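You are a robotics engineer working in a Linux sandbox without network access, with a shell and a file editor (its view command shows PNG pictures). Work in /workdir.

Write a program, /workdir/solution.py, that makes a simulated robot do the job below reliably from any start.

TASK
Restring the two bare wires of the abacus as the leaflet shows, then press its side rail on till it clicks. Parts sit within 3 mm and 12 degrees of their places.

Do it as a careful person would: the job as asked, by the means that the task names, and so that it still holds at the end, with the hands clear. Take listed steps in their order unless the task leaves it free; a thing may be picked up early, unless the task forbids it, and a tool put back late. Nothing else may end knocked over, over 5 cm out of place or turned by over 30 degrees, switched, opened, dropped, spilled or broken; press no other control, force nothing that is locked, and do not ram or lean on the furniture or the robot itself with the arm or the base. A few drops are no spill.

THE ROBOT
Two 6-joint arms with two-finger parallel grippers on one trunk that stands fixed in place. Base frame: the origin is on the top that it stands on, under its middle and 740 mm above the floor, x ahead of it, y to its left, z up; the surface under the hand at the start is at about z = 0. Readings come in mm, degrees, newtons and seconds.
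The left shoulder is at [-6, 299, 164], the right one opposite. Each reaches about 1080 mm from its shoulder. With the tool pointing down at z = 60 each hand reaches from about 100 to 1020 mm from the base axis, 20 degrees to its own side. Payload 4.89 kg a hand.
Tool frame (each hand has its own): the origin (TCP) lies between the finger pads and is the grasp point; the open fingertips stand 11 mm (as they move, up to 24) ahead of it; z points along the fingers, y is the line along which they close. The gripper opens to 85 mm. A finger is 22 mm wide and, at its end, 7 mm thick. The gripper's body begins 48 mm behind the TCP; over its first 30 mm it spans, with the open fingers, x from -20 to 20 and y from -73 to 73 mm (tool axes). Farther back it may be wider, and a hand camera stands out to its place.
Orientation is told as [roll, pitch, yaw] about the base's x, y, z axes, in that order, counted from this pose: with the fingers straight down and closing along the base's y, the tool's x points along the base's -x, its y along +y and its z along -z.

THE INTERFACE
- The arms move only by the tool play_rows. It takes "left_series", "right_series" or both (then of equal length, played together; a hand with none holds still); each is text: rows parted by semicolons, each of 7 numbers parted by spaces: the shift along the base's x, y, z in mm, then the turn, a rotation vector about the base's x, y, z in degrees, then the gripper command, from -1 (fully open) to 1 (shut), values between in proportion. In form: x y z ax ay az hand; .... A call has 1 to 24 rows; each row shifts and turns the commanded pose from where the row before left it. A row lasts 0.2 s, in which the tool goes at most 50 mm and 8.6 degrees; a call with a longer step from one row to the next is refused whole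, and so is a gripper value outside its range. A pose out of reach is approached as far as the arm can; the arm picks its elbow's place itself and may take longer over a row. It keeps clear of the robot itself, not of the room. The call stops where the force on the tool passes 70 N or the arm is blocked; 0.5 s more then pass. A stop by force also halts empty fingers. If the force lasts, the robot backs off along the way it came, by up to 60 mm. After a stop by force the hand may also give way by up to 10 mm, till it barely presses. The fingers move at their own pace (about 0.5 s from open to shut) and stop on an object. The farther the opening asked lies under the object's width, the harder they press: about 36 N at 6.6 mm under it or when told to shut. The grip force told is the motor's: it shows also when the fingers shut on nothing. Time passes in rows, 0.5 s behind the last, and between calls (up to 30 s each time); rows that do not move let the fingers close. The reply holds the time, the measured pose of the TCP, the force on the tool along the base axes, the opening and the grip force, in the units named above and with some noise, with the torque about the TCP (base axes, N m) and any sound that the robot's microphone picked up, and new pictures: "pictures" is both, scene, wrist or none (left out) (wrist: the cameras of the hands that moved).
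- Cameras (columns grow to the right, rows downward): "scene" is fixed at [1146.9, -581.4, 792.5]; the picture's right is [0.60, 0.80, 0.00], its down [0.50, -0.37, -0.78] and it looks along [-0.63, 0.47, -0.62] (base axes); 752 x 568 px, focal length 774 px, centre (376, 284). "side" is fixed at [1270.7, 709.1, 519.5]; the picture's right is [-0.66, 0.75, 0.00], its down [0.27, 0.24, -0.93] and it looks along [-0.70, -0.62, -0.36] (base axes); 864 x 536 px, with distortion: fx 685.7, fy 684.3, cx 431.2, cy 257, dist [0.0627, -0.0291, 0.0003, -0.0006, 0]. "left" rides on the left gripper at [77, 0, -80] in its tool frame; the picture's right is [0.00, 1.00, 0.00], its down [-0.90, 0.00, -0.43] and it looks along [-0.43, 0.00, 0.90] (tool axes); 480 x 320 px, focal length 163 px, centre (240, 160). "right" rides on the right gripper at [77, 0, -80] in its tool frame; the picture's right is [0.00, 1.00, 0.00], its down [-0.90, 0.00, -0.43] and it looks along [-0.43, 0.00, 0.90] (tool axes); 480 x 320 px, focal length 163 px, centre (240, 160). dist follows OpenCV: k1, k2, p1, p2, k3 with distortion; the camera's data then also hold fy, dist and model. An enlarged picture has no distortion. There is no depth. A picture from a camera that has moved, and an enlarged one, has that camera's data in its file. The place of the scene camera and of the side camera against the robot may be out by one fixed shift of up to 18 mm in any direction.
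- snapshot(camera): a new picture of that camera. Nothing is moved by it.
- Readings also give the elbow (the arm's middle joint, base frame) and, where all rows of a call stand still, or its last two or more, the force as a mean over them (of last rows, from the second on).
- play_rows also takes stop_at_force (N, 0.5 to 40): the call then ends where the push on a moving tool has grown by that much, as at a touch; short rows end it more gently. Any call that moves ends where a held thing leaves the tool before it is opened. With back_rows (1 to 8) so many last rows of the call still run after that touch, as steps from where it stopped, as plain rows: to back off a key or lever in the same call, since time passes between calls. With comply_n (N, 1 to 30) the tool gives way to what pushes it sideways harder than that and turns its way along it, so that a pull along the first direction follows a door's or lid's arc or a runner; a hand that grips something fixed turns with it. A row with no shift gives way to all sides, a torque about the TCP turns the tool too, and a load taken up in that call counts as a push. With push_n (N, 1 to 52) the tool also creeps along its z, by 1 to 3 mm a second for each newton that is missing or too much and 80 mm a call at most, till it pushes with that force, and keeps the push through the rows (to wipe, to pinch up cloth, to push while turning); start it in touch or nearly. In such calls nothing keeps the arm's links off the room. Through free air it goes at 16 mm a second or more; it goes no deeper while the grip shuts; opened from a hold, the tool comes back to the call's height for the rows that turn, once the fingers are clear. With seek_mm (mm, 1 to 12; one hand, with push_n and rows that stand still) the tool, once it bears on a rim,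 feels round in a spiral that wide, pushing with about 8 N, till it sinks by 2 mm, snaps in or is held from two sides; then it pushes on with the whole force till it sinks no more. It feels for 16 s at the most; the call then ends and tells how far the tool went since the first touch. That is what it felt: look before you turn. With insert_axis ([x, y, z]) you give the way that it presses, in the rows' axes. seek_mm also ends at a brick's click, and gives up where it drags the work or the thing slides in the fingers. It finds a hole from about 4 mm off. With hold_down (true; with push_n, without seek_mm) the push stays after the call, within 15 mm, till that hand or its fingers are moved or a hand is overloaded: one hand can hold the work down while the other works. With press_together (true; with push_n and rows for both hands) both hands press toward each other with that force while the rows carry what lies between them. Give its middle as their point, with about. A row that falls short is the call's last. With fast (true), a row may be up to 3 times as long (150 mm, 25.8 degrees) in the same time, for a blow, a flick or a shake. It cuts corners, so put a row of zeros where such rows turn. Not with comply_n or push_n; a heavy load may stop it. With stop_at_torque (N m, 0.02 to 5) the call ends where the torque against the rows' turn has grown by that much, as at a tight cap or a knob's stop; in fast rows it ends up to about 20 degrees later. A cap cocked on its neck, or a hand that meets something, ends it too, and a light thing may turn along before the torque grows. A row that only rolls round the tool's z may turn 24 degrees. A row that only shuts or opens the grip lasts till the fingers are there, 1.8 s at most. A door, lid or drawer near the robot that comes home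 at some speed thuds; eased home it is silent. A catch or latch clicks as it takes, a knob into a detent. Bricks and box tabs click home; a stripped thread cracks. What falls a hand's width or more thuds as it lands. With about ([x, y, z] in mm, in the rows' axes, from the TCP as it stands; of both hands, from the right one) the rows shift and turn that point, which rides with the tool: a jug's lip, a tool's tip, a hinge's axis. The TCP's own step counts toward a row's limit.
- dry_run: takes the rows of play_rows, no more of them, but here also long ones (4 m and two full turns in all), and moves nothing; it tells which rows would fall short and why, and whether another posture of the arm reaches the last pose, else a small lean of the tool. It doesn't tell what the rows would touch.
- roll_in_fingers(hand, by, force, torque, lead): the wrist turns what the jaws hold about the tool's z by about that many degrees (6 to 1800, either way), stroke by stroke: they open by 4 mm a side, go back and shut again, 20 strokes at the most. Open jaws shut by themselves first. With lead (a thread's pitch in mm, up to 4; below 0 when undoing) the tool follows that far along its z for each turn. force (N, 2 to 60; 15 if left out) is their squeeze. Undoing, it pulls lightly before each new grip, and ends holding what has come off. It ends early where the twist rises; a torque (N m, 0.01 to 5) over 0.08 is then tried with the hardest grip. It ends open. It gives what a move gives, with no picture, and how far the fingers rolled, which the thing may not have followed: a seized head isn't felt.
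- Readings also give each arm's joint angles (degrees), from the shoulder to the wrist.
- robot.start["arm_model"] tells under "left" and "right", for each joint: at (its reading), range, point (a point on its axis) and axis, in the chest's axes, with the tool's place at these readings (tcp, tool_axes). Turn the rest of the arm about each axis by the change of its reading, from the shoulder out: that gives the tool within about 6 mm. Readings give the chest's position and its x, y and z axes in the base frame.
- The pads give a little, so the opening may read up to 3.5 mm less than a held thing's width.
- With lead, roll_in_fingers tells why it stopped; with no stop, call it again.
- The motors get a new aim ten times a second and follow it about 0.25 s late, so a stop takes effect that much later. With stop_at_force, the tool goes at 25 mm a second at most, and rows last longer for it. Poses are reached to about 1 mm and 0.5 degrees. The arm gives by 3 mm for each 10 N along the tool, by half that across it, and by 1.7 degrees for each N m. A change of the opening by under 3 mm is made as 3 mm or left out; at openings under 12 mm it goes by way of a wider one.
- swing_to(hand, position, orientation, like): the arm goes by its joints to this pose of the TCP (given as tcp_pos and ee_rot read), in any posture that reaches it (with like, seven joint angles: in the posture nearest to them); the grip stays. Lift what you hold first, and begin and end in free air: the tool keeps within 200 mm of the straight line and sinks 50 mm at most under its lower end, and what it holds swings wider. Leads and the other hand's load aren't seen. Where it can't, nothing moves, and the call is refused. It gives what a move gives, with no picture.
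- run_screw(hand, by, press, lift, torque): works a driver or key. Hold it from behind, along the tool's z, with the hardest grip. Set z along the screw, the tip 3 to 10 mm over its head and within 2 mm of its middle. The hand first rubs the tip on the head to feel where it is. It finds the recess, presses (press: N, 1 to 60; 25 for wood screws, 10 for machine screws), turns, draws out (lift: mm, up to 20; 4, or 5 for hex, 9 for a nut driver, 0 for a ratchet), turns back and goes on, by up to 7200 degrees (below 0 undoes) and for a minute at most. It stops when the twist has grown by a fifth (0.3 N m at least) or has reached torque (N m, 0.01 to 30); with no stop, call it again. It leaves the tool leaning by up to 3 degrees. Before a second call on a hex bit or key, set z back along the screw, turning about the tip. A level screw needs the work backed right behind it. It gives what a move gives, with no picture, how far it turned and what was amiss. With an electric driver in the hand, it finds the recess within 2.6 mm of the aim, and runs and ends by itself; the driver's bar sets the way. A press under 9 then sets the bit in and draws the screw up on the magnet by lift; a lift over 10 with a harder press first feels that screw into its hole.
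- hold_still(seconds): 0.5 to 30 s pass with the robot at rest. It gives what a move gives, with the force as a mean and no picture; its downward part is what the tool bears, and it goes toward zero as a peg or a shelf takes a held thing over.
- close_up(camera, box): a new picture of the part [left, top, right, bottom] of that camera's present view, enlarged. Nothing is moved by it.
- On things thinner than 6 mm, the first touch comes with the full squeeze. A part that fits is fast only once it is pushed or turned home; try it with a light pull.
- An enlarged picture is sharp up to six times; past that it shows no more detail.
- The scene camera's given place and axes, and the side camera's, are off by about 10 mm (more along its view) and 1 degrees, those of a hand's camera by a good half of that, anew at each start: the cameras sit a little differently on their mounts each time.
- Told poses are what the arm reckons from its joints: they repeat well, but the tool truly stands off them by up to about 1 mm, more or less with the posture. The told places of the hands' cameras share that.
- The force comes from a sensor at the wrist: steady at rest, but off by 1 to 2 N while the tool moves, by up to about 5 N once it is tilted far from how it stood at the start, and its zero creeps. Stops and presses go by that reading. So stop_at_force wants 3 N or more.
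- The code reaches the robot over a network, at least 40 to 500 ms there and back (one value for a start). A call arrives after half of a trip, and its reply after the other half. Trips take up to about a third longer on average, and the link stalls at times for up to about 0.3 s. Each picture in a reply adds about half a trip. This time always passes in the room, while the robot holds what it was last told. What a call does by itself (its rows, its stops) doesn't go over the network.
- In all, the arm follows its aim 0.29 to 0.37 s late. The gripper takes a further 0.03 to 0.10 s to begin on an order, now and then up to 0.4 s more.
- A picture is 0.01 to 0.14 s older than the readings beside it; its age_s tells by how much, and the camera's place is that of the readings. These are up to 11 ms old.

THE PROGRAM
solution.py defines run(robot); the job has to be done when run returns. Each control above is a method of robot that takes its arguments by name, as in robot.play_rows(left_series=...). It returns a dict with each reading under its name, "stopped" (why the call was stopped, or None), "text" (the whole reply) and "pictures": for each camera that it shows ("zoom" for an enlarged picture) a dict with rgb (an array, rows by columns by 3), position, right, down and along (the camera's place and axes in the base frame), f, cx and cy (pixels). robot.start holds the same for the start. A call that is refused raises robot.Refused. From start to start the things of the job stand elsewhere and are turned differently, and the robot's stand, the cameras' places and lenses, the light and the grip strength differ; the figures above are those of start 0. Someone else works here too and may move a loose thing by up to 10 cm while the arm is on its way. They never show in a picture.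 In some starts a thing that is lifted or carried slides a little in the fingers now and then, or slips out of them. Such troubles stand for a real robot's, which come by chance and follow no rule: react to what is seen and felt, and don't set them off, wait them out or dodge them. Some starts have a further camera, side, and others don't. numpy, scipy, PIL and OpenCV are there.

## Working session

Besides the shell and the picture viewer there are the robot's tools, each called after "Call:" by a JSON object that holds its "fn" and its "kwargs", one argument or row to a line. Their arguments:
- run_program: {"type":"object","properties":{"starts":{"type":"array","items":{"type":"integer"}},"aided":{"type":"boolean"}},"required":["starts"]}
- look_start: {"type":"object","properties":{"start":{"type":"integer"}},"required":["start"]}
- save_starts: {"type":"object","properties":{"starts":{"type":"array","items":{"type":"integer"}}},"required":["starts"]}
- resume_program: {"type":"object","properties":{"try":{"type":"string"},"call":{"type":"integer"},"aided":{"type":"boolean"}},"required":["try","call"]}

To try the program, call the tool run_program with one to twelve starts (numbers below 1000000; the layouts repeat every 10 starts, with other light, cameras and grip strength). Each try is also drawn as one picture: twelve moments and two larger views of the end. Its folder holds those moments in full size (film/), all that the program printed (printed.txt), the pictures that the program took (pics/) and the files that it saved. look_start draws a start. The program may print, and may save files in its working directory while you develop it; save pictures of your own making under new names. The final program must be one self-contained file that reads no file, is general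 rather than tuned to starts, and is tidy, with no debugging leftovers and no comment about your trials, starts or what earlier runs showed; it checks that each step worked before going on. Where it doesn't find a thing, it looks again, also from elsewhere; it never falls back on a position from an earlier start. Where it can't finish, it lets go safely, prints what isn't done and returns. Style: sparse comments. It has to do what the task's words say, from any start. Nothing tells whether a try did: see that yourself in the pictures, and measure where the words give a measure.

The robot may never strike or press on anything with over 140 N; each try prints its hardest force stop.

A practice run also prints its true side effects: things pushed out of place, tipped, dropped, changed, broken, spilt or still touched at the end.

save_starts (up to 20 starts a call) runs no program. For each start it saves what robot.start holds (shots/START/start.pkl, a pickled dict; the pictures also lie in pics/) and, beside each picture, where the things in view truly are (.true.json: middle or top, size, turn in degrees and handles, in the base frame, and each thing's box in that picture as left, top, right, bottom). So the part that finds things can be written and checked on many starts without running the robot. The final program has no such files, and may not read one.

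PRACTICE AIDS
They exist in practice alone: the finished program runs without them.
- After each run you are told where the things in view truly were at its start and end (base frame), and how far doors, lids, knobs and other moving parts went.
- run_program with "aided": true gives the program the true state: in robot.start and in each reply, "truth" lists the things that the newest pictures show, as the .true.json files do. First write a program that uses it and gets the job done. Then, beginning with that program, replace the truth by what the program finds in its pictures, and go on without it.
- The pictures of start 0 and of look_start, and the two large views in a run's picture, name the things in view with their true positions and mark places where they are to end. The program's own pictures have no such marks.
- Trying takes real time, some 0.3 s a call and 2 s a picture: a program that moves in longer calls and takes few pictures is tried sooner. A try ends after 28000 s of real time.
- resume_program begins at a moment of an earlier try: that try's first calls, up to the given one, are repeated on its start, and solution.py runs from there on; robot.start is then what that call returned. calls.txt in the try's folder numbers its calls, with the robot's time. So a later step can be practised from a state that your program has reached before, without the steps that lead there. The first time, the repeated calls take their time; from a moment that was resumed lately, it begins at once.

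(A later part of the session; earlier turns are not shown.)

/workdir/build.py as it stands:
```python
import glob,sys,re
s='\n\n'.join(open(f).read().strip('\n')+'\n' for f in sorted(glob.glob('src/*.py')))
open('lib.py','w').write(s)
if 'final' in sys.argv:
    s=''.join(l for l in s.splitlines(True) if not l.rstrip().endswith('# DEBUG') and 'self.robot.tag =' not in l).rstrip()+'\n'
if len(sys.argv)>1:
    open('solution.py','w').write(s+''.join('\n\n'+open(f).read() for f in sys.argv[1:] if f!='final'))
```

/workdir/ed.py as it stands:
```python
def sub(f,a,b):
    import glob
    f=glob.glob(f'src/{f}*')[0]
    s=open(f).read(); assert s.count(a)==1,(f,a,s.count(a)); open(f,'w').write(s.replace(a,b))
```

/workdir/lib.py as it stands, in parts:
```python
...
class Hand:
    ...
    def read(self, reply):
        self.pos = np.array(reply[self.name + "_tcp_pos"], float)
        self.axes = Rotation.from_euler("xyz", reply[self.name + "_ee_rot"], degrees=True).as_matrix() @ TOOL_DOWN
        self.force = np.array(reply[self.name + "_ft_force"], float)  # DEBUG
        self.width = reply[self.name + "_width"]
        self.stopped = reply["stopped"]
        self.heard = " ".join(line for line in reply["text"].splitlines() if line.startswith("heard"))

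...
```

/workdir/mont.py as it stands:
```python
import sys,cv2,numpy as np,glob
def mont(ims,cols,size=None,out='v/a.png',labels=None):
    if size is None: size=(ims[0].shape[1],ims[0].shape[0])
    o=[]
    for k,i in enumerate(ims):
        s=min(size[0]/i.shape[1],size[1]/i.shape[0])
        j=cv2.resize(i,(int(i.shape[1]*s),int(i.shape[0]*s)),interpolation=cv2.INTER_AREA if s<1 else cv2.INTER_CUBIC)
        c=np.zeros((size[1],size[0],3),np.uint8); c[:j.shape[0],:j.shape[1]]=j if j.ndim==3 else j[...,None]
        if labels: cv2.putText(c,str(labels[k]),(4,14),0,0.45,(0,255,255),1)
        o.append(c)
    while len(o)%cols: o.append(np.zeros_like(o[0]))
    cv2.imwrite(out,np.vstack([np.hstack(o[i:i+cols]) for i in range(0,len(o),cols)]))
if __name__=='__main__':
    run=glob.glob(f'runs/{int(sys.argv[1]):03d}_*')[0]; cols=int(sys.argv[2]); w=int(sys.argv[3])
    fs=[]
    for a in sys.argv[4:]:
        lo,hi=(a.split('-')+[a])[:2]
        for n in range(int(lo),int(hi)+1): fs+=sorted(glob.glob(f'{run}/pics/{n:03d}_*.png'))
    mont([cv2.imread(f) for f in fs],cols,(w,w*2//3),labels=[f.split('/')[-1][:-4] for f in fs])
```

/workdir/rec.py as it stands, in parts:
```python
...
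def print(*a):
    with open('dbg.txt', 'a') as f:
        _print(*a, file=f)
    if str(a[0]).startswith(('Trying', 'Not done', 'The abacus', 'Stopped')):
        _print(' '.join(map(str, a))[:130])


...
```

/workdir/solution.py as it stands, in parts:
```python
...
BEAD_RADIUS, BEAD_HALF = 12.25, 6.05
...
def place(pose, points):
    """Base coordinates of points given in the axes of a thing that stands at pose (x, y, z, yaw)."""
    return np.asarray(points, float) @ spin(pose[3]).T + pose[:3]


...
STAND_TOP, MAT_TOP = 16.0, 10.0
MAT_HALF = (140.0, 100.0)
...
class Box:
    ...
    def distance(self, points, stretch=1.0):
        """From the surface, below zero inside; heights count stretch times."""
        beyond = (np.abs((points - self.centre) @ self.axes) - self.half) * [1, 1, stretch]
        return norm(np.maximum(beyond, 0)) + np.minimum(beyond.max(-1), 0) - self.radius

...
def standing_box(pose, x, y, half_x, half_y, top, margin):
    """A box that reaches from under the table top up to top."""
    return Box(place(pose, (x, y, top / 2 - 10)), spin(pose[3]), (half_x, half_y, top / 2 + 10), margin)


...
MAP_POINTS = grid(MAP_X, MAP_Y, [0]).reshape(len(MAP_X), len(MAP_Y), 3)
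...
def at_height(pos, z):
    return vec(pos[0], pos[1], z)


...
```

```bash
cd /workdir && cat src/36_solids.py src/37_rail.py src/40_map.py
```

```text
STAND_TOP, MAT_TOP = 16.0, 10.0
MAT_HALF = (140.0, 100.0)
BLOCKS, BLOCK_HALF = ((-71, 65), (71, 65)), (5.0, 25.0)
RAIL_HALF = vec(128, 11, 7.5)


class Box:
    """An obstacle, swollen by radius, from which the gripper should keep the margin."""

    def __init__(self, centre, axes, half, margin, radius=0.0):
        self.centre, self.axes, self.half = np.asarray(centre, float), axes, np.asarray(half, float)
        self.margin, self.radius = margin, radius

    def corners(self):
        return self.centre + grid([-1, 1], [-1, 1], [-1, 1]) * self.half @ self.axes.T

    def distance(self, points, stretch=1.0):
        """From the surface, below zero inside; heights count stretch times."""
        beyond = (np.abs((points - self.centre) @ self.axes) - self.half) * [1, 1, stretch]
        return norm(np.maximum(beyond, 0)) + np.minimum(beyond.max(-1), 0) - self.radius

    def cost(self, points):
        # Heights are known better than places, so they need only a third of the margin.
        gap = self.distance(points, 1 if self.radius else 3).min()
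        return math.inf if gap < self.margin - 6.5 else 25 * max(0, 1 - gap / self.margin) ** 2


def standing_box(pose, x, y, half_x, half_y, top, margin):
    """A box that reaches from under the table top up to top."""
    return Box(place(pose, (x, y, top / 2 - 10)), spin(pose[3]), (half_x, half_y, top / 2 + 10), margin)


def frame_box(frame):
    return standing_box(frame, 0, 0, 129, 13, 184, 10)


def leaflet_box(pose, foot=0):
    """The card, which leans back, without so much of its foot."""
    axes = spin(pose[3]) @ turn([0, -29, 0])
    return Box(place(pose, (-3, 0, 0)) + (153 + foot / 2) * axes[:, 2], axes, (2, 212, 154 - foot / 2), 18)


def finger_tip(opening):
    """How far the fingertips stand ahead of the TCP."""
    return 57 * math.sqrt(1 - (opening / 114 - 0.098) ** 2) - 32.66


def gripper_points(opening, tip):
    """Points that fill the gripper and its camera, in the tool's axes."""
    side = opening / 2
    parts = [((-11, side, tip - 20), (11, side + 7.5, tip), 4.5),
             ((-11, side, tip - 38), (11, side + 13, tip - 20), 9),
             ((-19.5, side, tip - 60), (19.5, side + 31, tip - 38), 13),
             ((-20, 0, -92), (20, 68, tip - 60), 15),
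             ((-40, 0, -165), (40, 35, -78), 22),
             ((38, 0, -112), (97, 18, -68), 18),
             ((-60, 0, -135), (-38, 16, -95), 22)]
    points = np.concatenate([grid(*[np.linspace(a, b, 1 + math.ceil((b - a) / step)) for a, b in zip(low, high)])
                             for low, high, step in parts])
    return np.concatenate([points, points * [1, -1, 1]])


def arm_balls(hand, pos, axes):
    """Centres and radii of balls that cover the arm's links in this pose, or None where it is out of reach."""
    posture = hand.posture(pos, axes)
    if posture is None:
        return None
    (base, shoulder, _, elbow, wrist_a, wrist_b, _), joint_axes = posture
    aside = joint_axes[1] * ((shoulder - elbow) @ joint_axes[1])
    wrist_c = pos - 242 * axes[:, 2]
    neck = shoulder + 0.8 * (elbow + aside - shoulder)
    links = [(base, shoulder + 0.15 * aside, 64), (shoulder, neck, 45), (neck, elbow + aside, 64),
             (elbow + aside, elbow, 62), (elbow, wrist_a, 45), (wrist_a, wrist_b, 48), (wrist_b, wrist_c, 48),
             (wrist_c, pos - 130 * axes[:, 2], 44)]
    return np.concatenate([np.linspace([*a, radius], [*b, radius], 2 + int(norm(b - a) / 25)) for a, b, radius in links])
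PLATE_HALF, PLATE_AT = vec(11, 10.1), 117.0
HOLES = ((121.0, 4.4), (93.0, 2.5))
FLANK_TOP = 2.5
RAIL_SEAT = 182.0


def brass_cue(inner, outer):
    step = inner - outer
    return (1.7 * step[..., 1] - 0.7 * step[..., 2]) / 15


def hole_cue(inner, outer):
    return np.log((outer[..., 0] + 6) / (inner[..., 0] + 6)) / 0.25


def wood_cue(inner, outer):
    step = inner - outer
    return (step[..., 0] - step[..., 1]) / 12


def face_outline(view, centre, axes, spots, outward):
    """Edge points, given in the rail's axes, and their outward normals as the view sees them."""
    points, outward = centre + spots @ axes.T, outward @ axes[:, :2].T
    normals = unit(np.cross(points - view.pos, np.cross(outward, axes[:, 2])))
    return view, points, normals * np.sign(np.sum(normals * outward, -1, keepdims=True))


def plate_outline(view, centre, axes, end):
    """The edges of the brass plate at one end (-1 or 1) of the rail's upper face."""
    outward = np.repeat([(1, 0), (-1, 0), (0, 1), (0, -1)], 9, 0)
    along = np.tile(np.linspace(-0.8, 0.8, 9), 4)[:, None] * outward[:, ::-1]
    spots = (outward + along) * PLATE_HALF @ np.eye(2, 3) + [end * PLATE_AT, 0, RAIL_HALF[2]]
    return *face_outline(view, centre, axes, spots, outward), brass_cue


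def hole_outline(view, centre, axes, end):
    """The rims of the two outermost holes at one end of the rail's lower face."""
    angles = np.radians(np.arange(0, 360, 20))
    ring = np.column_stack([np.cos(angles), np.sin(angles)])
    spots = np.concatenate([radius * ring @ np.eye(2, 3) + [end * at, 0, -RAIL_HALF[2]] for at, radius in HOLES])
    return *face_outline(view, centre, axes, spots, np.tile(ring, (len(HOLES), 1))), hole_cue


def side_outline(view, centre, axes, spots, outward):
    """Like face_outline, for the side that is turned to the view; spots are (along, up, out)."""
    side = np.sign((view.pos - centre) @ axes[:, 1])
    return face_outline(view, centre, axes[:, [0, 2, 1]] * [1, 1, side], np.array(spots), np.array(outward))


def flank_outline(view, centre, axes, end):
    """The edges of the flat part of the rail's side, near one end."""
    length, out, half = RAIL_HALF
    spots = [(end * x, z, out) for z in (-half, FLANK_TOP) for x in np.linspace(92, length - 2, 10)]
    spots += [(end * length, z, out) for z in np.linspace(1 - half, FLANK_TOP - 1, 10)]
    return *side_outline(view, centre, axes, spots, np.repeat([(0, -1), (0, 1), (end, 0)], 10, 0)), wood_cue


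def plate_side_outline(view, centre, axes, end):
    """The line along which a plate, seen edge on, lies on the wood."""
    spots = [(end * PLATE_AT + x, RAIL_HALF[2], PLATE_HALF[1]) for x in range(-9, 10, 2)]
    return *side_outline(view, centre, axes, spots, [(0, -1)] * 10), brass_cue


def marks_in(views, centre, axes):
    """What the views (view, end) show of the rail, as (outline, view, end)."""
    marks = []
    for view, end in views:
        _, side, front = (view.pos - centre) @ axes
        if 2 * abs(front) > abs(side):
            marks.append((plate_outline if front > 0 else hole_outline, view, end))
        else:
            marks += [(flank_outline, view, end), (plate_side_outline, view, end)]
    return marks


def search_marks(marks, centre, axes, shifts):
    """The shift, out of those given, with which the marks show best, and how well."""
    score = np.zeros(len(shifts))
    for outline, view, end in marks:
        _, points, normals, cue = outline(view, centre, axes, end)
        score += outline_strength(view, points + shifts[:, None], normals, cue, 3.5)
    return shifts[score.argmax()], score.max()


def fit_rail(marks, centre, axes, spread, pivot=None):
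    """Refines the rail's pose, turning it about the pivot; also gives the share of its marks that shows."""
    pivot = centre if pivot is None else pivot

    def pose(p):
        turned = turn(axes @ p[3:])
        return pivot + turned @ (centre - pivot) + axes @ p[:3], turned @ axes

    p, shares = fit_outline(lambda p: [outline(view, *pose(p), end) for outline, view, end in marks],
                            np.zeros(6), spread, (10, 6, 4, 2, 2))
    return *pose(p), shares.mean()


def rolled_axes(length, roll):
    across = unit(np.cross(UP, length))
    return np.column_stack([length, across, np.cross(length, across)]) @ turn([roll, 0, 0])


def rail_faces(axes, toward):
    """The rail's axes, rolled by quarter turns till z points most nearly toward, and its half sizes along them."""
    roll = max(range(0, 360, 90), key=lambda roll: axes @ turn([roll, 0, 0])[:, 2] @ toward)
    return axes @ turn([roll, 0, 0]), RAIL_HALF[[0, 2, 1]] if roll % 180 else RAIL_HALF


def rail_width(axes):
    """How wide the rail is from above."""
    return 2 * np.abs(unit(np.cross(UP, axes[:, 0])) @ axes) @ RAIL_HALF


def locate_rail(views, centre, length):
    """The pose of the rail, on whichever face it lies, from views (view, end) of each end from two sides."""
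    steps = np.arange(-15, 16, 1.5)
    shifts = grid(steps, steps, np.arange(-14, 33, 2))
    best = centre, rolled_axes(length, 0), 0.0
    for roll in sorted(range(-150, 181, 30), key=lambda roll: (roll % 90 > 0, roll % 180 > 0, abs(roll))):
        axes, ends = rolled_axes(length, roll), []
        for end in (-1, 1):
            marks = marks_in([shown for shown in views if shown[1] == end], centre, axes)
            ends.append(centre + end * PLATE_AT * length + search_marks(marks, centre, axes, shifts)[0])
        pose = np.mean(ends, 0), rolled_axes(unit(ends[1] - ends[0]), roll)
        for _ in range(2):
            *pose, share = fit_rail(marks_in(views, *pose), *pose, (3, 3, 3, 10, 3, 3))
        best = max(best, (*pose, share), key=lambda fit: fit[2])
        if best[2] > 0.8:
            break
    return best


def locate_held_rail(view, centre, axes, pivot):
    """The held rail's pose, from a view of its end 1; it may have slid, or turned about the pivot."""
    marks = [(plate_outline, view, 1)]
    shifts = grid(np.arange(-18, 18.1, 0.7), [-0.7, 0, 0.7], [0]) @ axes.T
    guesses = []
    for pitch in range(-16, 17, 4):
        turned = turn(pitch * axes[:, 1])
        moved = pivot + turned @ (centre - pivot)
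        shift, score = search_marks(marks, moved, turned @ axes, shifts)
        guesses.append((score - abs(pitch) / 100, moved + shift, turned @ axes))
    _, centre, axes = max(guesses, key=lambda guess: guess[0])
    return fit_rail(marks, centre, axes, (3, 1, 2, 0.3, 0.7, 0.03), pivot)
CELL = 2.0
MAP_X, MAP_Y = np.arange(120, 800, CELL), np.arange(-800, 800, CELL)
MAP_POINTS = grid(MAP_X, MAP_Y, [0]).reshape(len(MAP_X), len(MAP_Y), 3)


def ramp(values, low, high):
    return np.clip((values - low) / (high - low), 0, 1).astype(np.float32)


def tones_of(view):
    """Warmth, redness and brightness, counted from those of the blue table top."""
    tones = np.dstack([warmth(view.rgb), redness(view.rgb), brightness(view.rgb)])
    seen = view.colours(grid(np.arange(250, 700, 10), np.arange(-600, 600, 10), [0]), tones)
    seen = seen[np.isfinite(seen[:, 0])]
    return tones - np.median(seen[seen[:, 0] < np.percentile(seen[:, 0], 8) + 0.15], 0)


def level_map(views, z, screens=()):
    """The tones of the level z as seen from above, leaving out what each view sees behind the screens."""
    total = np.zeros(MAP_POINTS.shape[:2] + (4,), np.float32)
    for view in views:
        tones = np.dstack([tones_of(view), np.ones_like(view.rgb[..., 0])])
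        for screen in screens:
            hull = cv2.convexHull(np.clip(view.project(screen.corners()), -9999, 9999).astype(np.int32))
            cv2.fillConvexPoly(tones, hull, (0, 0, 0, 0))
        near = np.abs(MAP_Y - view.pos[1]) < 500
        points = MAP_POINTS[:, near] + z * UP
        total[:, near] += np.nan_to_num(view.colours(points, tones)) * unit(view.pos - points)[..., 2:] ** 16
    return np.moveaxis(total[..., :3] / (total[..., 3:] + 1e-9), -1, 0)


def mean_over(image, yaw, *patches):
    """For each place of a thing with this yaw, the map's mean over patches (x, y, half x, half y) in its axes."""
    patches = np.array(patches, float)
    reach = math.ceil(np.max(norm(np.abs(patches[:, :2]) + patches[:, 2:])) / CELL)
    steps = CELL * np.arange(-reach, reach + 1)
    local = grid(steps, steps) @ spin(yaw)[:2, :2]
    kernel = sum(ramp(np.min(patch[2:] - np.abs(local - patch[:2]), 1), -1, 1) for patch in patches)
    return cv2.filter2D(image, -1, kernel.reshape(len(steps), -1) / kernel.sum(), borderType=cv2.BORDER_CONSTANT)


def best_pose(score, yaws):
    """The pose at which the map score(yaw) is highest, and that score."""
    def peak(yaw):
        scores = score(yaw)
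        return scores.max(), yaw, *MAP_POINTS.reshape(-1, 3)[scores.argmax(), :2]

    coarse = max(map(peak, yaws))[1]
    value, yaw, x, y = max(map(peak, coarse + (yaws[1] - yaws[0]) * np.linspace(-0.6, 0.6, 7)))
    return vec(x, y, 0, yaw), value


def find_table(views):
    """A mask of the map's cells that lie on the table."""
    warm, red, _ = level_map(views, 0)
    blue = np.uint8((warm < 0.2) & (red < 0.13) & (np.abs(warm) + np.abs(red) > 0))
    for operation, size in ((cv2.MORPH_OPEN, (5, 5)), (cv2.MORPH_CLOSE, (15, 1)), (cv2.MORPH_OPEN, (91, 3))):
        blue = cv2.morphologyEx(blue, operation, np.ones(size), borderValue=0)
    labels, _ = ndimage.label(blue)
    sizes = np.bincount(labels.ravel())[1:]
    cells = np.argwhere(np.isin(labels, 1 + np.flatnonzero(sizes > 0.1 * sizes.max())))[:, ::-1]
    return cv2.fillConvexPoly(np.zeros_like(blue), cv2.convexHull(cells.astype(np.int32)), 1) > 0


def find_frame(views, table, yaws):
    """Looks for the five full stacks over the dark stand."""
    warm, _, bright = level_map(views, TOP_BEAD + 2)
    yellow = ramp(warm, 0.3, 0.6) * ramp(bright, -0.6, -0.2)
    dark = ramp(-level_map(views, STAND_TOP)[2], 0.2, 0.8) * table

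    def score(yaw):
        full = mean_over(yellow, yaw, *[(WIRE_PITCH * wire, 0, 9, 9) for wire in FULL_WIRES])
        bare = mean_over(yellow, yaw, (WIRE_PITCH / 2, 0, 22, 9))
        return (full - bare / 2) * mean_over(dark, yaw, (0, 36, 125, 10), (0, -36, 125, 10))

    return best_pose(score, yaws)


def find_leaflet(views, table):
    """Looks for the blank margin along the leaflet's lower edge; the pose's x axis points out of its face."""
    warm, _, bright = level_map(views, 5)
    paper = ramp(warm, 0.08, 0.28) * ramp(warm, 1.0, 0.7) * ramp(bright, -1.0, -0.5) * table

    def score(yaw):
        beside = mean_over(paper, yaw, (-6, 222, 6, 8), (-6, -222, 6, 8))
        inside = mean_over(paper, yaw, (-6, 0, 6, 210), (-30, 0, 10, 210))
        return inside - mean_over(paper, yaw, (8, 0, 8, 210)) - beside / 8

    return best_pose(score, np.arange(-60, 61, 3))


def find_mats(views, table, screens):
    """The poses of the green mat and of the grey one, which carries two blocks."""
    warm, red, bright = level_map(views, MAT_TOP, screens) * table
    green = ramp(warm - 2 * red, 0.05, 0.3) * ramp(red, 0.2, 0.1)
    grey = ramp(red, 0.03, 0.15)
    yellow = ramp(warm, 0.3, 0.6) * ramp(bright, -0.4, -0.1)
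    long, short = MAT_HALF

    def border(out):
        return ([(side * (long + out), 0, 8, short) for side in (-1, 1)]
                + [(0, side * (short + out), long, 8) for side in (-1, 1)])

    def felt(image, yaw):
        return mean_over(image, yaw, *border(-8)) - mean_over(image, yaw, *border(8))

    def with_blocks(yaw):
        return felt(grey, yaw) + mean_over(yellow, yaw, *[(*block, *BLOCK_HALF) for block in BLOCKS]) / 8

    return (best_pose(lambda yaw: felt(green, yaw), np.arange(-90, 90, 5)),
            best_pose(with_blocks, np.arange(-180, 180, 5)))


def find_rail(views, table, screens):
    """Looks for a brown strip, which glare may turn pale pink."""
    warm, red, bright = level_map(views, 20, screens)
    brown = ramp(warm + red + 0.2 * np.clip(bright, -1, 0), 0.5, 0.85)
    brown[~ndimage.binary_erosion(table, iterations=7)] = 0.2
    length = RAIL_HALF[0]

    def score(yaw):
        beside = np.maximum(*(mean_over(brown, yaw, (0, side, length, 4)) for side in (-20, 20)))
        beyond = mean_over(brown, yaw, (length + 8, 0, 6, 9), (-length - 8, 0, 6, 9))
        return mean_over(brown, yaw, (0, 0, length, 10)) - beside - beyond / 10

    return best_pose(score, np.arange(-90, 90, 3))


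def bead_map(tones, colour, free):
    """How much each cell looks like the middle of a bead of this colour."""
    warm, red, bright = tones
    image = ramp(warm + 0.7 * bright, 0, 0.8) if colour == "light" else 2.5 * ramp(red - bright, 0, 2.5)
    image = np.where(free, image, np.float32(0.3))
    around = np.sort([mean_over(image, yaw, (17, 0, 2, 6)) for yaw in range(0, 360, 45)], 0)
    patch = (7, 0, 4, 4) if colour == "light" else (9.5, 0, 2, 4)
    inside = np.sort([mean_over(image, yaw, patch) for yaw in range(0, 360, 45)], 0)
    return (inside[:6].mean(0) - around[2:7].mean(0)) * free


def find_beads(views, free, off_mats, ledges, screens):
    """Likely loose beads in the free cells or on the stand's ledges, as (score, colour, centre), the likeliest first."""
    levels = BEAD_HALF + vec(0, MAT_TOP, STAND_TOP)
    low, middle, high = (level_map(views, z, screens) for z in levels)
    found = []
    for colour in BEAD_CUES:
        scores = np.array([bead_map(low, colour, free) * (off_mats > -5), bead_map(middle, colour, free) * (off_mats < 8),
                           bead_map(high, colour, ledges) * (colour == "light")])
        best = scores.max(0)
        for i, j in np.argwhere((best == ndimage.maximum_filter(best, 13)) & (best > 0.25)):
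            found.append((best[i, j], colour, MAP_POINTS[i, j] + UP * levels[scores[:, i, j].argmax()]))
    found.sort(key=lambda bead: -bead[0])
    return [bead for k, bead in enumerate(found) if all(norm(bead[2] - other[2]) > 16 for other in found[:k])]
```

```bash
cd /workdir && cat src/50_plan.py; grep -n -B14 -A12 "grip missed" runs/036_start148/dbg.txt | cut -c1-200 | head -90
```

```text
HOVER = 230.0
PARKING = {"left": vec(330, 240, 580), "right": vec(340, -440, 580)}
BEAD_OPENING, RAIL_PLAY = 33.0, 9.0
DRAG, DRAG_OPENING = 30.0, 24.0
TIP = finger_tip(23)


def at_height(pos, z):
    return vec(pos[0], pos[1], z)


class Bead:
    """A loose bead; its axis is UP itself where it lies flat."""

    def __init__(self, colour, centre, doubt):
        self.colour, self.centre, self.axis, self.doubt = colour, centre, UP, doubt

    def box(self):
        return Box(self.centre, np.eye(3), (0, 0, 0), 4, BEAD_RADIUS)


class Scene:
    """What stands on the table, as a survey shows it."""

    def __init__(self, views, frame, yaws):
        """frame is the frame's pose if that is known; else it is looked for at these yaws."""
        table = find_table(views)
        self.frame, self.frame_score = find_frame(views, table, yaws) if frame is None else (frame, 1.0)
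        leaflet, _ = find_leaflet(views, table)
        screens = [frame_box(self.frame), leaflet_box(leaflet, 25)]
        (green, _), (grey, _) = find_mats(views, table, screens)
        self.rail, self.rail_score = find_rail(views, table, screens)
        self.rail_box = standing_box(self.rail, 0, 0, 131, 12, 33, 5)
        ends = MAP_Y[table.any(0)][[0, -1]] + [-200, 200]
        prop = standing_box(leaflet, -140, 0, 10, 212, 240, 18)
        beyond = [standing_box(np.zeros(4), 450, y, 400, 200, 300, 50) for y in ends]
        self.tall = [screens[0], leaflet_box(leaflet), prop] + beyond
        self.table = standing_box(np.zeros(4), 0, 0, 2000, 2000, 0, 3.5)
        stand = standing_box(self.frame, 0, 0, 135, 51, STAND_TOP, 3.5)
        blocks = [standing_box(grey, *block, *BLOCK_HALF, 18, 5) for block in BLOCKS]
        mats = [standing_box(mat, 0, 0, *MAT_HALF, MAT_TOP, 3.5) for mat in (green, grey)]
        self.low = [stand] + blocks + mats
        self.room = CELL * ndimage.distance_transform_edt(table)
        free = (self.room > 8) & (MAP_POINTS[..., 0] > 220)
        for box in [stand, self.rail_box, standing_box(leaflet, -120, 0, 115, 212, 5, 0)] + blocks:
            free &= box.distance(MAP_POINTS) > 2
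        off_mats = np.minimum(*(mat.distance(MAP_POINTS) for mat in mats))
        ledges = (stand.distance(MAP_POINTS) < 2) & (screens[0].distance(MAP_POINTS) > 2)
        self.beads = [Bead(colour, centre, 80 * max(0, 0.7 - score))
                      for score, colour, centre in find_beads(views, free, off_mats, ledges, screens)]

    def bead_level(self, centre):
        """The height of the middle of a flat bead that was seen at about this place."""
        tops = [STAND_TOP] if self.low[0].distance(at_height(centre, 0)) < 2 else [0, MAT_TOP]
        return min(BEAD_HALF + np.array(tops), key=lambda level: abs(level - centre[2]))

    def obstacles(self, but=None):
        beads = [bead.box() for bead in self.beads if bead is not but and bead.doubt < 16]
        return [box for box in self.tall + self.low + [self.rail_box] if box is not but] + beads


def threading_axes(frame, axis):
    """The tool's axes that stand a held bead upright, with the fingers closing along the frame."""
    axes = tool_axes(facing(frame))
    return upright(axes @ axis) @ axes


def lookout(point, yaw):
    """The tool's pose from which its camera sees the point well."""
    axes = tool_axes(yaw)
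    return point + 215 * UP - 35 * axes[:, 0], axes


class Planner:
    """Chooses among tool poses by how clear of the scene they keep the gripper and the arm."""

    def __init__(self, scene, hands):
        self.scene, self.parked, self.known = scene, {}, {}
        for hand, other in zip(hands, hands[::-1]):
            pos = PARKING[other.name]
            self.parked[hand] = np.vstack([arm_balls(other, pos, tool_axes(0)), (*pos + 60 * UP, 90)])

    def arm_cost(self, hand, pos, axes):
        key = hand, *np.round(pos / 15), *np.round(axes.ravel(), 2)
            balls, other = arm_balls(hand, pos, axes), self.parked[hand]
            self.known[key] = math.inf
            if balls is not None:
                gaps = [(box.distance(balls[:, :3]) - balls[:, 3]).min() for box in self.scene.tall]
                apart = (norm(balls[:, None, :3] - other[:, :3]) - balls[:, 3:] - other[:, 3]).min()
                if apart > 20 and gaps[0] > 5 and min(gaps) > -35:
                    crowding = np.maximum(0, [15 - min(gaps), -min(gaps), 60 - apart]) @ [0.15, 0.6, 0.1]
                    brushes_leaflet = gaps[1] < 2
                    self.known[key] = crowding + 4 * brushes_leaflet + norm(pos - hand.base) / 300

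    def best(self, options, hands, gripper):
        """Of options (cost, thing, pos, axes, later poses), the cheapest as (hand, thing, pos, axes), or None.

        hands maps each hand that may be used to its extra cost.
        """
        least, choice, obstacles = math.inf, None, {}
        for cost, thing, pos, axes, later in sorted(options, key=lambda option: option[0]):
            if cost + 1 >= least:
                break
            if thing not in obstacles:
                obstacles[thing] = [self.scene.table] + self.scene.obstacles(thing)
            points = gripper @ axes.T + pos
            cost += sum(box.cost(points) for box in obstacles[thing] if box.distance(pos) < 130)
            for hand, extra in hands.items():
                if cost + extra + 1 < least:
                    poses = [(pos, axes), (at_height(pos, HOVER), axes), *later]
                    total = cost + extra + max(self.arm_cost(hand, *pose) for pose in poses)
                    if total < least:
                        least, choice = total, (hand, thing, pos, axes)
        return choice

    def bead_grasp(self, beads, hands, present=None):
        """The best way to take one of the beads by its rim; the present tool axes are preferred."""
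        options, wire = [], on_wires(self.scene.frame, [0.5], HOVER - 25)[0]
        for bead in beads:
            for yaw, pitch in grid(np.arange(0, 360, 10) + heading(bead.axis), np.arange(-28, 29, 7)):
                axes = tool_axes(wrap(yaw), pitch)
                axis = bead.axis @ axes
                if abs(axis[1]) > 0.2:
                    continue
                slant = math.degrees(math.acos(min(abs(axis[2]), 1)))
                cost = bead.doubt + abs(wrap(yaw)) / 100 + 0.12 * abs(pitch)
                cost += 10 * abs(axis[1]) + 0.3 * max(0, slant - 40)
                cost += 1.5 * (present is not None and not np.allclose(axes, present, atol=0.03))
                threading = threading_axes(self.scene.frame, axis)
                later = [(wire, threading), (at_height((wire + bead.centre) / 2, HOVER), threading)] * (bead.axis is UP)
                for ahead, depth in itertools.product((0, -3, 3, -6, 6), (4.7, 3.7, 2.7)):
                    pos = bead.centre - axes @ vec(ahead, 0, TIP - depth)
                    options.append((cost + ahead ** 2 / 12 + 2.5 * (4.7 - depth), bead, pos, axes, later))
        return self.best(options, hands, gripper_points(BEAD_OPENING, TIP))

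    def rail_grasp(self, centre, axes, hands, present=None):
        """The best way to take the rail from above, so that the camera sees the nearer end."""
        options, seat = [], place(self.scene.frame, (0, 0, HOVER))
        gripper = gripper_points(rail_width(axes) + RAIL_PLAY, TIP)
        axes, half = rail_faces(axes, UP)
        roll = math.degrees(math.asin(axes[2, 1]))
        thing = self.scene.tall[0] if centre[2] > RAIL_SEAT - 10 else self.scene.rail_box
        lies_flat = abs(roll) < 6 and abs(axes[2, 0]) < 0.015
        slacks = (1,) if lies_flat else (0, 0.3, 1)
        for end, offset, depth, slack in grid((-1, 1), (25, 40, 55, 70), (12, 10, 8, 6.5), slacks):
            tool = axes @ turn([-slack * roll, 0, 0]) * [end, -end, -1]
            pos = centre + tool @ vec(offset, 0, depth - half[2] - TIP)
            yaw = split_axes(tool)[0]
            cost = offset / 25 + 0.8 * (12 - depth) + min(abs(slack * roll), 8) + abs(yaw) / 100
            cost += 1.5 * (present is not None and not np.allclose(tool, present, atol=0.6))
            later = [(at_height(pos, HOVER + 20), tool), (seat, tool_axes(math.copysign(90, yaw)))]
            options.append((cost, thing, pos, tool, later + [lookout(centre, yaw)] * (present is None)))
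        return self.best(options, hands, gripper)

    def rail_drag(self, centre, length, hands):
        """The shift that draws a hemmed-in rail into the open, and the best way to set the edge of one pad on it."""
        scene, options = self.scene, []
        way = max((side * np.cross(UP, length) for side in (-1, 1)),
                  key=lambda way: min(box.distance(centre + 40 * way) for box in scene.tall))
        for along, end, lean in grid((-100, -50, 0, 50, 100), (-1, 1), range(5, 46, 5)):
            axes = turn(lean * np.cross(UP, way)) @ tool_axes(heading(end * length))
            spot = at_height(centre + along * length - 3 * way, 35)
            pos = spot - axes @ vec(0, -np.sign(axes[:, 1] @ way) * DRAG_OPENING / 2, finger_tip(DRAG_OPENING))
            in_the_way = sum(box.distance(at_height(spot + (DRAG + DRAG_OPENING) * way, 0)) < 15 for box in scene.low)
            cost = lean / 10 + abs(along) / 100 + 3 * in_the_way
            options.append((cost, scene.rail_box, pos, axes, [(pos + DRAG * way, axes)]))
        return DRAG * way, self.best(options, hands, gripper_points(DRAG_OPENING, finger_tip(DRAG_OPENING)))

    def vantage(self, hand, pos, axes, way):
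        """A place for the tool up to 110 mm along the way from pos, as far as the arm goes with ease."""
        aside = min(range(-44, 111, 22), key=lambda aside: self.arm_cost(hand, pos + aside * way, axes) - aside / 40)
        return pos + aside * way

    def handover(self, giver, taker, load):
        """Poses of both tools, leaning toward each other, that pass the rail on a quarter turn nearer to plates up."""
        options, toward = [], unit(taker.base - giver.base)
        for x, y, yaw, face in grid((450, 550), range(-250, 251, 125), range(-165, 166, 15), (-1, 1)):
            axes, centre = spin(yaw) @ turn([45 * face, 0, 0]) @ TOOL_DOWN, vec(x, y, HOVER + 30)
            if face * load.plates[1] > -0.5 and axes[:, 2] @ toward > 0.45:
                taking = axes @ np.array([(-1, 0, 0), (0, 0, -face), (0, -face, 0)])
                poses = ((centre - axes @ load.centre, axes),
                         (centre + taking @ vec(35, 0, 12 - TIP - load.half[1]), taking))
                cost = max(0, 200 - self.scene.tall[0].distance(at_height(centre, 0))) / 40 - 3 * axes[:, 2] @ toward
                options.append((cost + self.arm_cost(giver, *poses[0]) + self.arm_cost(taker, *poses[1]), poses))
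        cost, poses = min(options, key=lambda option: option[0])
        return poses if cost < math.inf else None

    def free_spot(self, hand, centre, lean, half, shunned):
        """A pose that sets a held thing down on an empty part of the table, away from the shunned places.

        The thing has these half sizes and lies at centre in the tool, whose axes are lean at yaw zero.
        """
        room = np.min([self.scene.room - 40] + [box.distance(MAP_POINTS) for box in self.scene.obstacles()]
                      + [norm(MAP_POINTS - spot) - 50 for spot in shunned], 0)
        empty, options = np.float32((room > 12) & (MAP_POINTS[..., 0] > 380)), []
        for yaw in range(-150, 151, 30):
            axes, fits = spin(yaw) @ lean, mean_over(empty, yaw, (0, 0, half[0] + 12, half[1] + 12)) > 0.999
            for spot in MAP_POINTS[::8, ::8][fits[::8, ::8]]:
                cost = (norm(spot - hand.pos) + abs(yaw)) / 100
                options.append((cost, None, spot + half[2] * UP - axes @ centre, axes, []))
        return self.best(options, {hand: 0}, gripper_points(BEAD_OPENING + 10, TIP - 10))
104-  plan left 0 [ 0. -0.  0.] [ 0.   0.  19.3]
105-  grip [ 0.6  1.  -0.8] 24.4 [-0.6  0.3  0. ]
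106-  wires [-0.    0.3  -0.    0.01] [1.   0.97]
107-  held [-1.12  0.64 -0.01] 0.86 24.4
108-  settled [0.1  0.06 0.5 ]
109-  insert True [  0.3  -0.3 -19. ] [-0.8  0.9  0.2] 24.4
110-  count 1.0
111-STEP str 0 9
112-  raw [ 390.5 -280.5    6.2] tilt 2
113-  sight light [ 390.5 -280.5    6.1] tilt 0 share 1.00 last 1.00
114-  raw [ 389.3 -280.5   11.1] tilt 2
115-  sight light [ 386.6 -280.4   16. ] tilt 0 share 0.94 last 0.94
116-  plan left 0 [ 0. -0.  0.] [ 0.   0.  19.3]
117-  grip [ 0.6 -0.2  0.6] 15.6 [-0.6  0.5  0. ]
118:Trying again: the grip missed
119-survey [ 5.05477832e+02  1.30682286e+02 -4.76720534e-02  8.99806486e+01] 1.0 [582. 540.   0.   3.] 0.95 [('d', 588, 392, 0), ('l', 390, -282, 0), ('l', 624, -146, 0), ('d', 556, -204, 0), ('l', 67
120-  count 0.0
121-  raw [ 623.6 -144.8   16.8] tilt 5
122-  sight light [ 623.8 -144.8   16.1] tilt 0 share 1.00 last 1.00
123-  raw [ 622.9 -144.8   20.2] tilt 2
124-  sight light [ 625.  -144.8   16.1] tilt 0 share 0.99 last 1.00
125-  plan left 0 [ 0. -0.  0.] [ 0.   0.  19.3]
126-  grip [ 1.  -0.9  0.3] 24.4 [-0.6 -0.1 -0.6]
127-  wires [ 0.1  -0.26 -0.    0.01] [1.   0.91]
128-  held [-0.84  0.27 -0.01] 0.94 24.4
129-  settled [0.02 0.11 0.61]
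130-  insert True [  0.4  -0.2 -20. ] [-0.7  0.4  0.1] 24.4
--
171-STEP str 1 3
172-  raw [673.1 423.6  15.2] tilt 45
173-  sight light [673.1 423.6  15.2] tilt 45 share 1.00 last 1.00
174-  raw [674.7 425.7  10.1] tilt 49
175-  sight light [674.8 425.8  10.1] tilt 49 share 0.64 last 0.96
176-  plan left 5 [ 0. -0.  0.] [ 6.   0.  19.3]
177-  grip [-0.1 -0.4 -0.4] 22.8 [-0.7  0.3  0.1]
178-  lay [-0.    0.24  0.97] [632.3 239.3   8. ]
179-  raw [631.7 238.1   6.2] tilt 2
180-  sight light [631.8 238.    6.1] tilt 0 share 1.00 last 1.00
181-  raw [631.  238.2   9.1] tilt 1
182-  sight light [632.6 238.2   6.1] tilt 0 share 0.93 last 0.99
183-  plan left 0 [ 0. -0.  0.] [ 0.   0.  19.3]
184-  grip [ 0.8 -0.   0.3] 15.6 [-0.6  0.5 -0.1]
185:Trying again: the grip missed
186-survey [ 5.05204653e+02  1.30796528e+02 -5.22266901e-02  9.00493891e+01] 1.0 [582. 540.   0.   3.] 0.95 [('l', 602, 162, 0), ('l', 464, 552, 18)]
187-  count 0.0
188-  raw [602.6 162.3   6.6] tilt 1
189-  sight light [602.7 162.4   6.1] tilt 0 share 1.00 last 1.00
190-  raw [602.1 161.4  10.9] tilt 6
191-  sight light [603.5 163.6   6.1] tilt 0 share 0.89 last 0.99
192-  plan left 60 [ 0. -0.  0.] [ 0.   0.  19.3]
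193-  grip [0.8 0.6 0.8] 24.4 [-0.4  0.9  0. ]
194-  wires [ 0.37 -0.08 -0.   -0.03] [1.   0.89]
195-  held [-0.36  0.4  -0.  ] 0.92 24.4
196-  settled [ 0.2   0.07 -0.5 ]
197-  insert True [  0.2   0.  -18.8] [-0.6  0.7  0.6] 24.4
```

```bash
cd /workdir && cat > t_z.py <<'E'
import glob,re,numpy as np
for d in sorted(glob.glob('runs/036_*')+glob.glob('runs/023_*')):
    L=open(d+'/dbg.txt').read().splitlines()
    out={'left':[],'right':[]}
    for i,l in enumerate(L):
        if l.startswith('  plan') and L[i-1].startswith('  sight') and 'tilt 0 ' in L[i-1] and L[i-2].startswith('  raw'):
            f=lambda s:[float(x) for x in re.search(r'\[(.*?)\]',s).group(1).split()]
            out[l.split()[1]].append(f(L[i-2])[2]-f(L[i-1])[2])
    print(d[5:],*['%s n%d med %.1f [%.1f %.1f]'%(k[0],len(v),np.median(v),min(v),max(v)) for k,v in out.items() if v])
E
python3 t_z.py; grep gauge runs/036_start148/dbg.txt; grep -n -A40 "STEP lay" runs/036_start133/dbg.txt | cut -c1-200
```

```text
023_start100 l n9 med 1.5 [-0.1 3.0] r n6 med 0.7 [-0.4 0.9]
023_start101 l n5 med 2.8 [2.1 4.0] r n9 med 0.5 [-0.3 1.7]
023_start102 l n1 med 1.4 [1.4 1.4] r n13 med 2.4 [0.4 3.6]
023_start103 r n14 med 1.5 [0.4 2.8]
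023_start104 r n14 med 0.9 [-1.3 2.3]
023_start105 l n6 med 2.0 [1.8 2.5] r n8 med 1.4 [0.0 2.7]
023_start106 r n14 med 1.3 [0.8 3.0]
023_start107 r n15 med 0.1 [-2.7 1.7]
023_start108 l n15 med 1.4 [0.4 2.2]
023_start109 r n14 med 1.0 [0.1 2.1]
036_start131 l n5 med 2.6 [1.9 3.1] r n9 med 0.2 [-1.0 1.9]
036_start133 r n14 med -0.0 [-1.7 1.1]
036_start134 r n14 med 0.1 [-1.1 1.4]
036_start135 l n6 med 0.2 [-0.6 1.2] r n8 med -0.9 [-1.4 -0.1]
036_start136 r n14 med 2.5 [0.5 3.4]
036_start137 r n14 med 1.4 [0.7 2.4]
036_start138 l n14 med 1.4 [0.7 2.7]
036_start139 r n14 med 0.6 [-0.2 1.9]
036_start143 r n14 med 1.2 [0.1 2.3]
036_start144 r n14 med -0.1 [-2.4 2.2]
036_start148 l n16 med 3.5 [-4.9 4.8]
036_start153 r n14 med 0.8 [-0.9 2.0]
gauge left [ 0.34  0.05 -0.    0.21  1.69 -0.36] [ 5.0541e+02  1.3053e+02 -3.0000e-02  8.9990e+01] [1.   0.75 0.87 1.   1.  ]
178:STEP lay
179-gauge left [ 0.02 -0.19  0.44  0.61  0.36 -0.36] [ 5.0513e+02 -1.1862e+02 -2.0000e-02  8.9480e+01] [1.   0.85 0.84 1.   1.  ]
180-  rail [544.4 304.4  13.6] [-30.1  -0.1 -17.2] 0.79
181-  plan left -17 [-0. -0.  0.] [-55.    0.   19.5]
182-  close 0.75
183-  grip [0.3 0.2 0.7] 22.3 [-0.1  0.   2. ]
184-  wires [-0.23 -0.82 -0.    0.02] [0.84 0.43]
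185-  held [1.16 1.25 1.94] [ 0.    0.25 -0.  ] 1.0 22.3
186-  settled [-0.23 -0.11  0.4 ] [ 0.04 -0.2  -0.1 ]
187-  lowered 12.3 [ 1.4  0.3 -0.9]  True
188-  held [0.1  0.18 1.22] [-0.    0.17 -0.  ] 1.0 22.0
189-  settled [-0.09 -0.22  0.3 ] [ 0.07 -0.1  -0.1 ]
190-  lowered 7.8 [1.1 0.6 0.7]  True
191-  rail [ 503.6 -120.9  187.7] [-2.1  1.9 88.8] 0.74
192-  rail on [10.2  2.4]
193-Trying again: the step does not show as done
194-survey [ 5.05016629e+02 -1.19574561e+02 -4.12076465e-02  9.00180609e+01] 1.0 [ 5.76e+02 -7.14e+02  0.00e+00 -6.00e-01] 0.25 [('d', 478, 26, 15)]
195-  rail [ 502.6 -120.2  188. ] [-2.   1.8 89.3] 0.82
196-  rail on [10.5  2.6]
197-  plan right 89 [-2. -2.  0.] [-25.   -0.   19.5]
198-  close 1.0
199-  grip [0.2 0.1 0.2] 22.0 [-0.5  0.4  0.4]
200-  wires [-0.04 -0.76 -0.    0.07] [0.91 0.85]
201-  held [ 0.05  0.4  -0.3 ] [ 0.01 -0.1  -0.  ] 1.0 22.0
202-  settled [-0.02  0.17  0.36] [-0.    0.29  0.01]
203-  lowered 2.5 [-0.1  0.4  1. ]  True
204-  rail [ 504.9 -119.7  184.4] [-0.  -0.2 90.2] 0.85
205-  rail on [2.2 2.9]
206-STEP pre
207-  touch [ 0.3 -0.2  0.5] [0.2 0.8 2.1] 
208-  push 12 [ 0.7 -0.2  0.2] [-1.  -0.1 12.3] 
209-  push 22 [ 0.9 -0.5 -0.9] [-2.2 -1.7 21.6] heard: snap
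210-  rail [ 505.1 -120.9  182.9] [-0.1  0.2 90.2] 0.9
211-  rail on [1.4 0.8]
212-The abacus is strung and its rail is on.
```

```bash
cd /workdir && python3 - <<'E'
from ed import sub
sub('50','''        mats = [standing_box(mat, 0, 0, *MAT_HALF, MAT_TOP, 3.5) for mat in (green, grey)]
        self.low = [stand] + blocks + mats
''','''        self.mats = [standing_box(mat, 0, 0, *MAT_HALF, MAT_TOP, 3.5) for mat in (green, grey)]
        self.low = [stand] + blocks + self.mats
''')
sub('50','''        off_mats = np.minimum(*(mat.distance(MAP_POINTS) for mat in mats))
''','''        off_mats = self.off_mats(MAP_POINTS)
''')
sub('50','''    def bead_level(self, centre):
        """The height of the middle of a flat bead that was seen at about this place."""
        tops = [STAND_TOP] if self.low[0].distance(at_height(centre, 0)) < 2 else [0, MAT_TOP]
        return min(BEAD_HALF + np.array(tops), key=lambda level: abs(level - centre[2]))
''','''    def off_mats(self, points):
        return np.minimum(*(mat.distance(points) for mat in self.mats))

    def bead_level(self, centre):
        """The height of the middle of a flat bead, from its measured height and from what lies under it."""
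        foot = at_height(centre, 0)
        if self.low[0].distance(foot) < 2:
            return BEAD_HALF + STAND_TOP
        on_mat = centre[2] - BEAD_HALF > MAT_TOP / 2 + np.clip(self.off_mats(foot) / 4, -2, 3)
        return BEAD_HALF + MAT_TOP * on_mat
''')
sub('60','abs(level - centre[2]) < 5','-5 < centre[2] - level < 6.5')
E
python3 build.py final && cp solution.py v/sol_037.py && rm -rf v/src_037 && cp -r src v/src_037 && python3 -m pyflakes solution.py 2>&1 | head; python3 -c "
import ast,sys
s=open('solution.py').read(); ast.parse(s); print(len(s.splitlines()), max(map(len,s.splitlines())))"; grep -n -i "debug\|resume\|\.tag\|open(\|truth" solution.py; cat t_glare.py | head -40; cat cl.py
```

```text
python3.13: No module named pyflakes
1520 122
from cl import *
import sys
from multiprocessing import Pool
cv2.setNumThreads(1)
CUES={'low':lambda M:ramp(M[16][0],.3,.65),
      'a':lambda M:ramp(M[16][0]+M[16][1],.45,.95),
      'b':lambda M:ramp(M[16][0]+M[16][1],.55,.85),
      'c':lambda M:np.minimum(ramp(M[16][0],.3,.6),ramp(M[16][1],.17,.33)),
      'd':lambda M:ramp(M[16][0]+M[16][1]+.2*np.clip(M[16][2],-1,0),.5,.85),}
def one(f):
    table,M,truth=pickle.load(open(f,'rb')); out=f[5:-4].ljust(11)
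    near=norm(MAP_POINTS[...,:2]-(truth or (0,0)))
    for name,cue in CUES.items():
        brown = np.where(ndimage.binary_erosion(table, iterations=7), cue(M), np.float32(0.2)); length=128
        def score(yaw):
            beside = np.maximum(*(mean_over(brown, yaw, (0, side, length, 4)) for side in (-20, 20)))
            beyond = mean_over(brown, yaw, (length + 8, 0, 6, 9), (-length - 8, 0, 6, 9))
            return mean_over(brown, yaw, (0, 0, length, 10)) - beside - beyond / 10
        S=np.max([score(y) for y in np.arange(-90,90,3)],0)
        out+=' %s %.2f/%.2f e%2d |'%(name,S[near<15].max() if truth else 0,S[near>210].max(),min(99,near.ravel()[S.argmax()]))+(str(MAP_POINTS.reshape(-1,3)[np.where(near>210,S,0).argmax(),:2].astype(int)) if name in ('low','d') else '')
    return out
with Pool(2) as P:
    for l in P.imap(one,sorted(glob.glob('v/mp_*.pkl'))): print(l)
# pictures of a clean run
from data import *
from lib import *
import json
def zooms(run,s):
    out=[]
    for f in sorted(glob.glob(f'runs/{run}_start{s}/pics/*_zoom.png'),key=lambda x:int(os.path.basename(x).split('_')[0])):
        p=json.load(open(f[:-3]+'json')); p['file']=f; out.append(p)
    return out
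```

```bash
cd /workdir && ls runs/036_start148 | head; cat data.py | head -50; cat t_123.py | head -30; cat t_map.py | head -40
```

```text
calls.txt
dbg.txt
film
film.png
pics
printed.txt
rec.pkl
solution.py
import pickle,glob,numpy as np,cv2,os
from mont import mont
np.set_printoptions(precision=2,suppress=True,linewidth=170)
def load(start,run='*'):
    f=sorted(glob.glob(f'runs/{run}_start{start}/log.pkl'))[-1]
    return pickle.load(open(f,'rb'))
def tag(e): return e[0] if isinstance(e[0],str) else e[0][0]
def bgr(e): return e[2]['rgb'][...,::-1].copy()
def rec(start,run='*',lazy=False):
    f=sorted(glob.glob(f'runs/{run}_start{start}*/rec.pkl'))
    f=[x for x in f if x.split('/')[1].split('_')[1]==f'start{start}'][-1]
    L=pickle.load(open(f,'rb')); d=os.path.dirname(f)
    Z=iter(sorted(glob.glob(f'{d}/pics/*_zoom.png'),key=lambda x:int(os.path.basename(x).split('_')[0])))
    for n,e in enumerate(L):
        for k,p in e[2]['pictures'].items():
            p['file']=next(Z) if k=='zoom' else f'{d}/pics/000_{k}.png'
            if not lazy: fill(p)
    return L
def fill(p):
    if 'rgb' not in p: p['rgb']=cv2.imread(p['file'])[...,::-1].copy()
    return p
def pics(L,t,hand):
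    return [fill(e[2]['pictures']['zoom']) for e in L if e[3]==t and e[0]=='close_up' and e[1]['camera']==hand]
def show(v): return np.clip(np.nan_to_num(v.rgb if hasattr(v,'rgb') else v),0,255).astype(np.uint8)[...,::-1].copy()
def dots(im,px,col=(0,0,255),k=1):
    for u in np.reshape(px,(-1,2)):
        if np.all(np.abs(u)<5000): cv2.circle(im,tuple(np.round(((u+.5)*k-.5)*16).astype(int).tolist()),10,col,-1,cv2.LINE_AA,4)
    return im
from cl import *
Z=zooms('033',123); last=[fill(p) for p in Z[-24:-4]]
print([np.round(p['position']).tolist() for p in last[::2]])
V=[]
for part in (last[:10],last[10:]):
    own=[View(p) for p in part]; print(calibrate(own)); V+=own
pickle.dump(V,open('v/V123.pkl','wb'))
frame=vec(505,-120,0,90); table=find_table(V); leaflet,_=find_leaflet(V,table)
screens=[frame_box(frame),leaflet_box(leaflet,25)]
print(leaflet,find_rail(V,table,screens),find_rail(V,table,[]))
w=level_map(V,20,screens)[0]; w2=level_map(V,20)[0]
im=np.vstack([np.dstack([np.clip(x*200+40,0,255)]*2+[np.clip(x*200+40,0,255)*.7+70*table]) for x in (w,)]).astype(np.uint8)
cv2.imwrite('v/a.png',cv2.resize(im,None,fx=1.4,fy=1.4))
ims=[]
for v in V:
    px=v.project(vec(600,-128,15))
    if -60<px[0]<v.rgb.shape[1]+60 and 0<px[1]<v.rgb.shape[0]: ims.append(cv2.resize(show(v),(480,320)))
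ims=(ims+[np.zeros_like(ims[0])]*6)[:6]
cv2.imwrite('v/b.png',np.vstack([np.hstack(ims[:3]),np.hstack(ims[3:])]))
from data import *
from lib import *
import time,sys
M=pickle.load(open('mounts2.pkl','rb'))
ims=[]
for s in range(30,40):
    L=rec(s,'009'); T=L[0][2]['truth']
    vs=[View(p,M[s,h][0]) for h in ('left','right') for p in pics(L,'survey',h)]
    t=time.time(); S=Scene(vs,None,np.arange(-180,180,6))
    r=[x for x in T if 'rail' in x['name']][0]
    print(s,'%.0fs'%(time.time()-t),'fr',S.frame,'%.2f'%S.frame_score,'rail',np.round(S.rail-[*r['centre'][:2],0,S.rail[3]-wrap(S.rail[3]-r['yaw'],180)],1),'%.2f'%S.rail_score,end=' ')
    for c in BEAD_CUES:
        P=np.array([x['centre'] for x in T if c in x['name']]); d=lambda b:norm(P[:,:2]-b.centre[:2]).min()
        good=[(b.doubt,d(b)) for b in S.beads if b.colour==c and d(b)<12]
        print(c,len(good),'doubt %d err %.0f'%tuple(np.max(good,0)),'F',[(round(float(b.doubt)),*b.centre[:2].astype(int).tolist()) for b in S.beads if b.colour==c and d(b)>=12 and b.doubt<22][:3],end=' ')
    print()
    w,r_,b=level_map(vs,10); table=S.room>0
    ims.append(np.clip(np.dstack([np.exp(b-w/2),np.exp(b+w/2-r_),np.exp(b+w/2)])*150*(0.4+0.6*table[...,None]),0,255).astype(np.uint8))
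mont(ims,3,(460,196))
```

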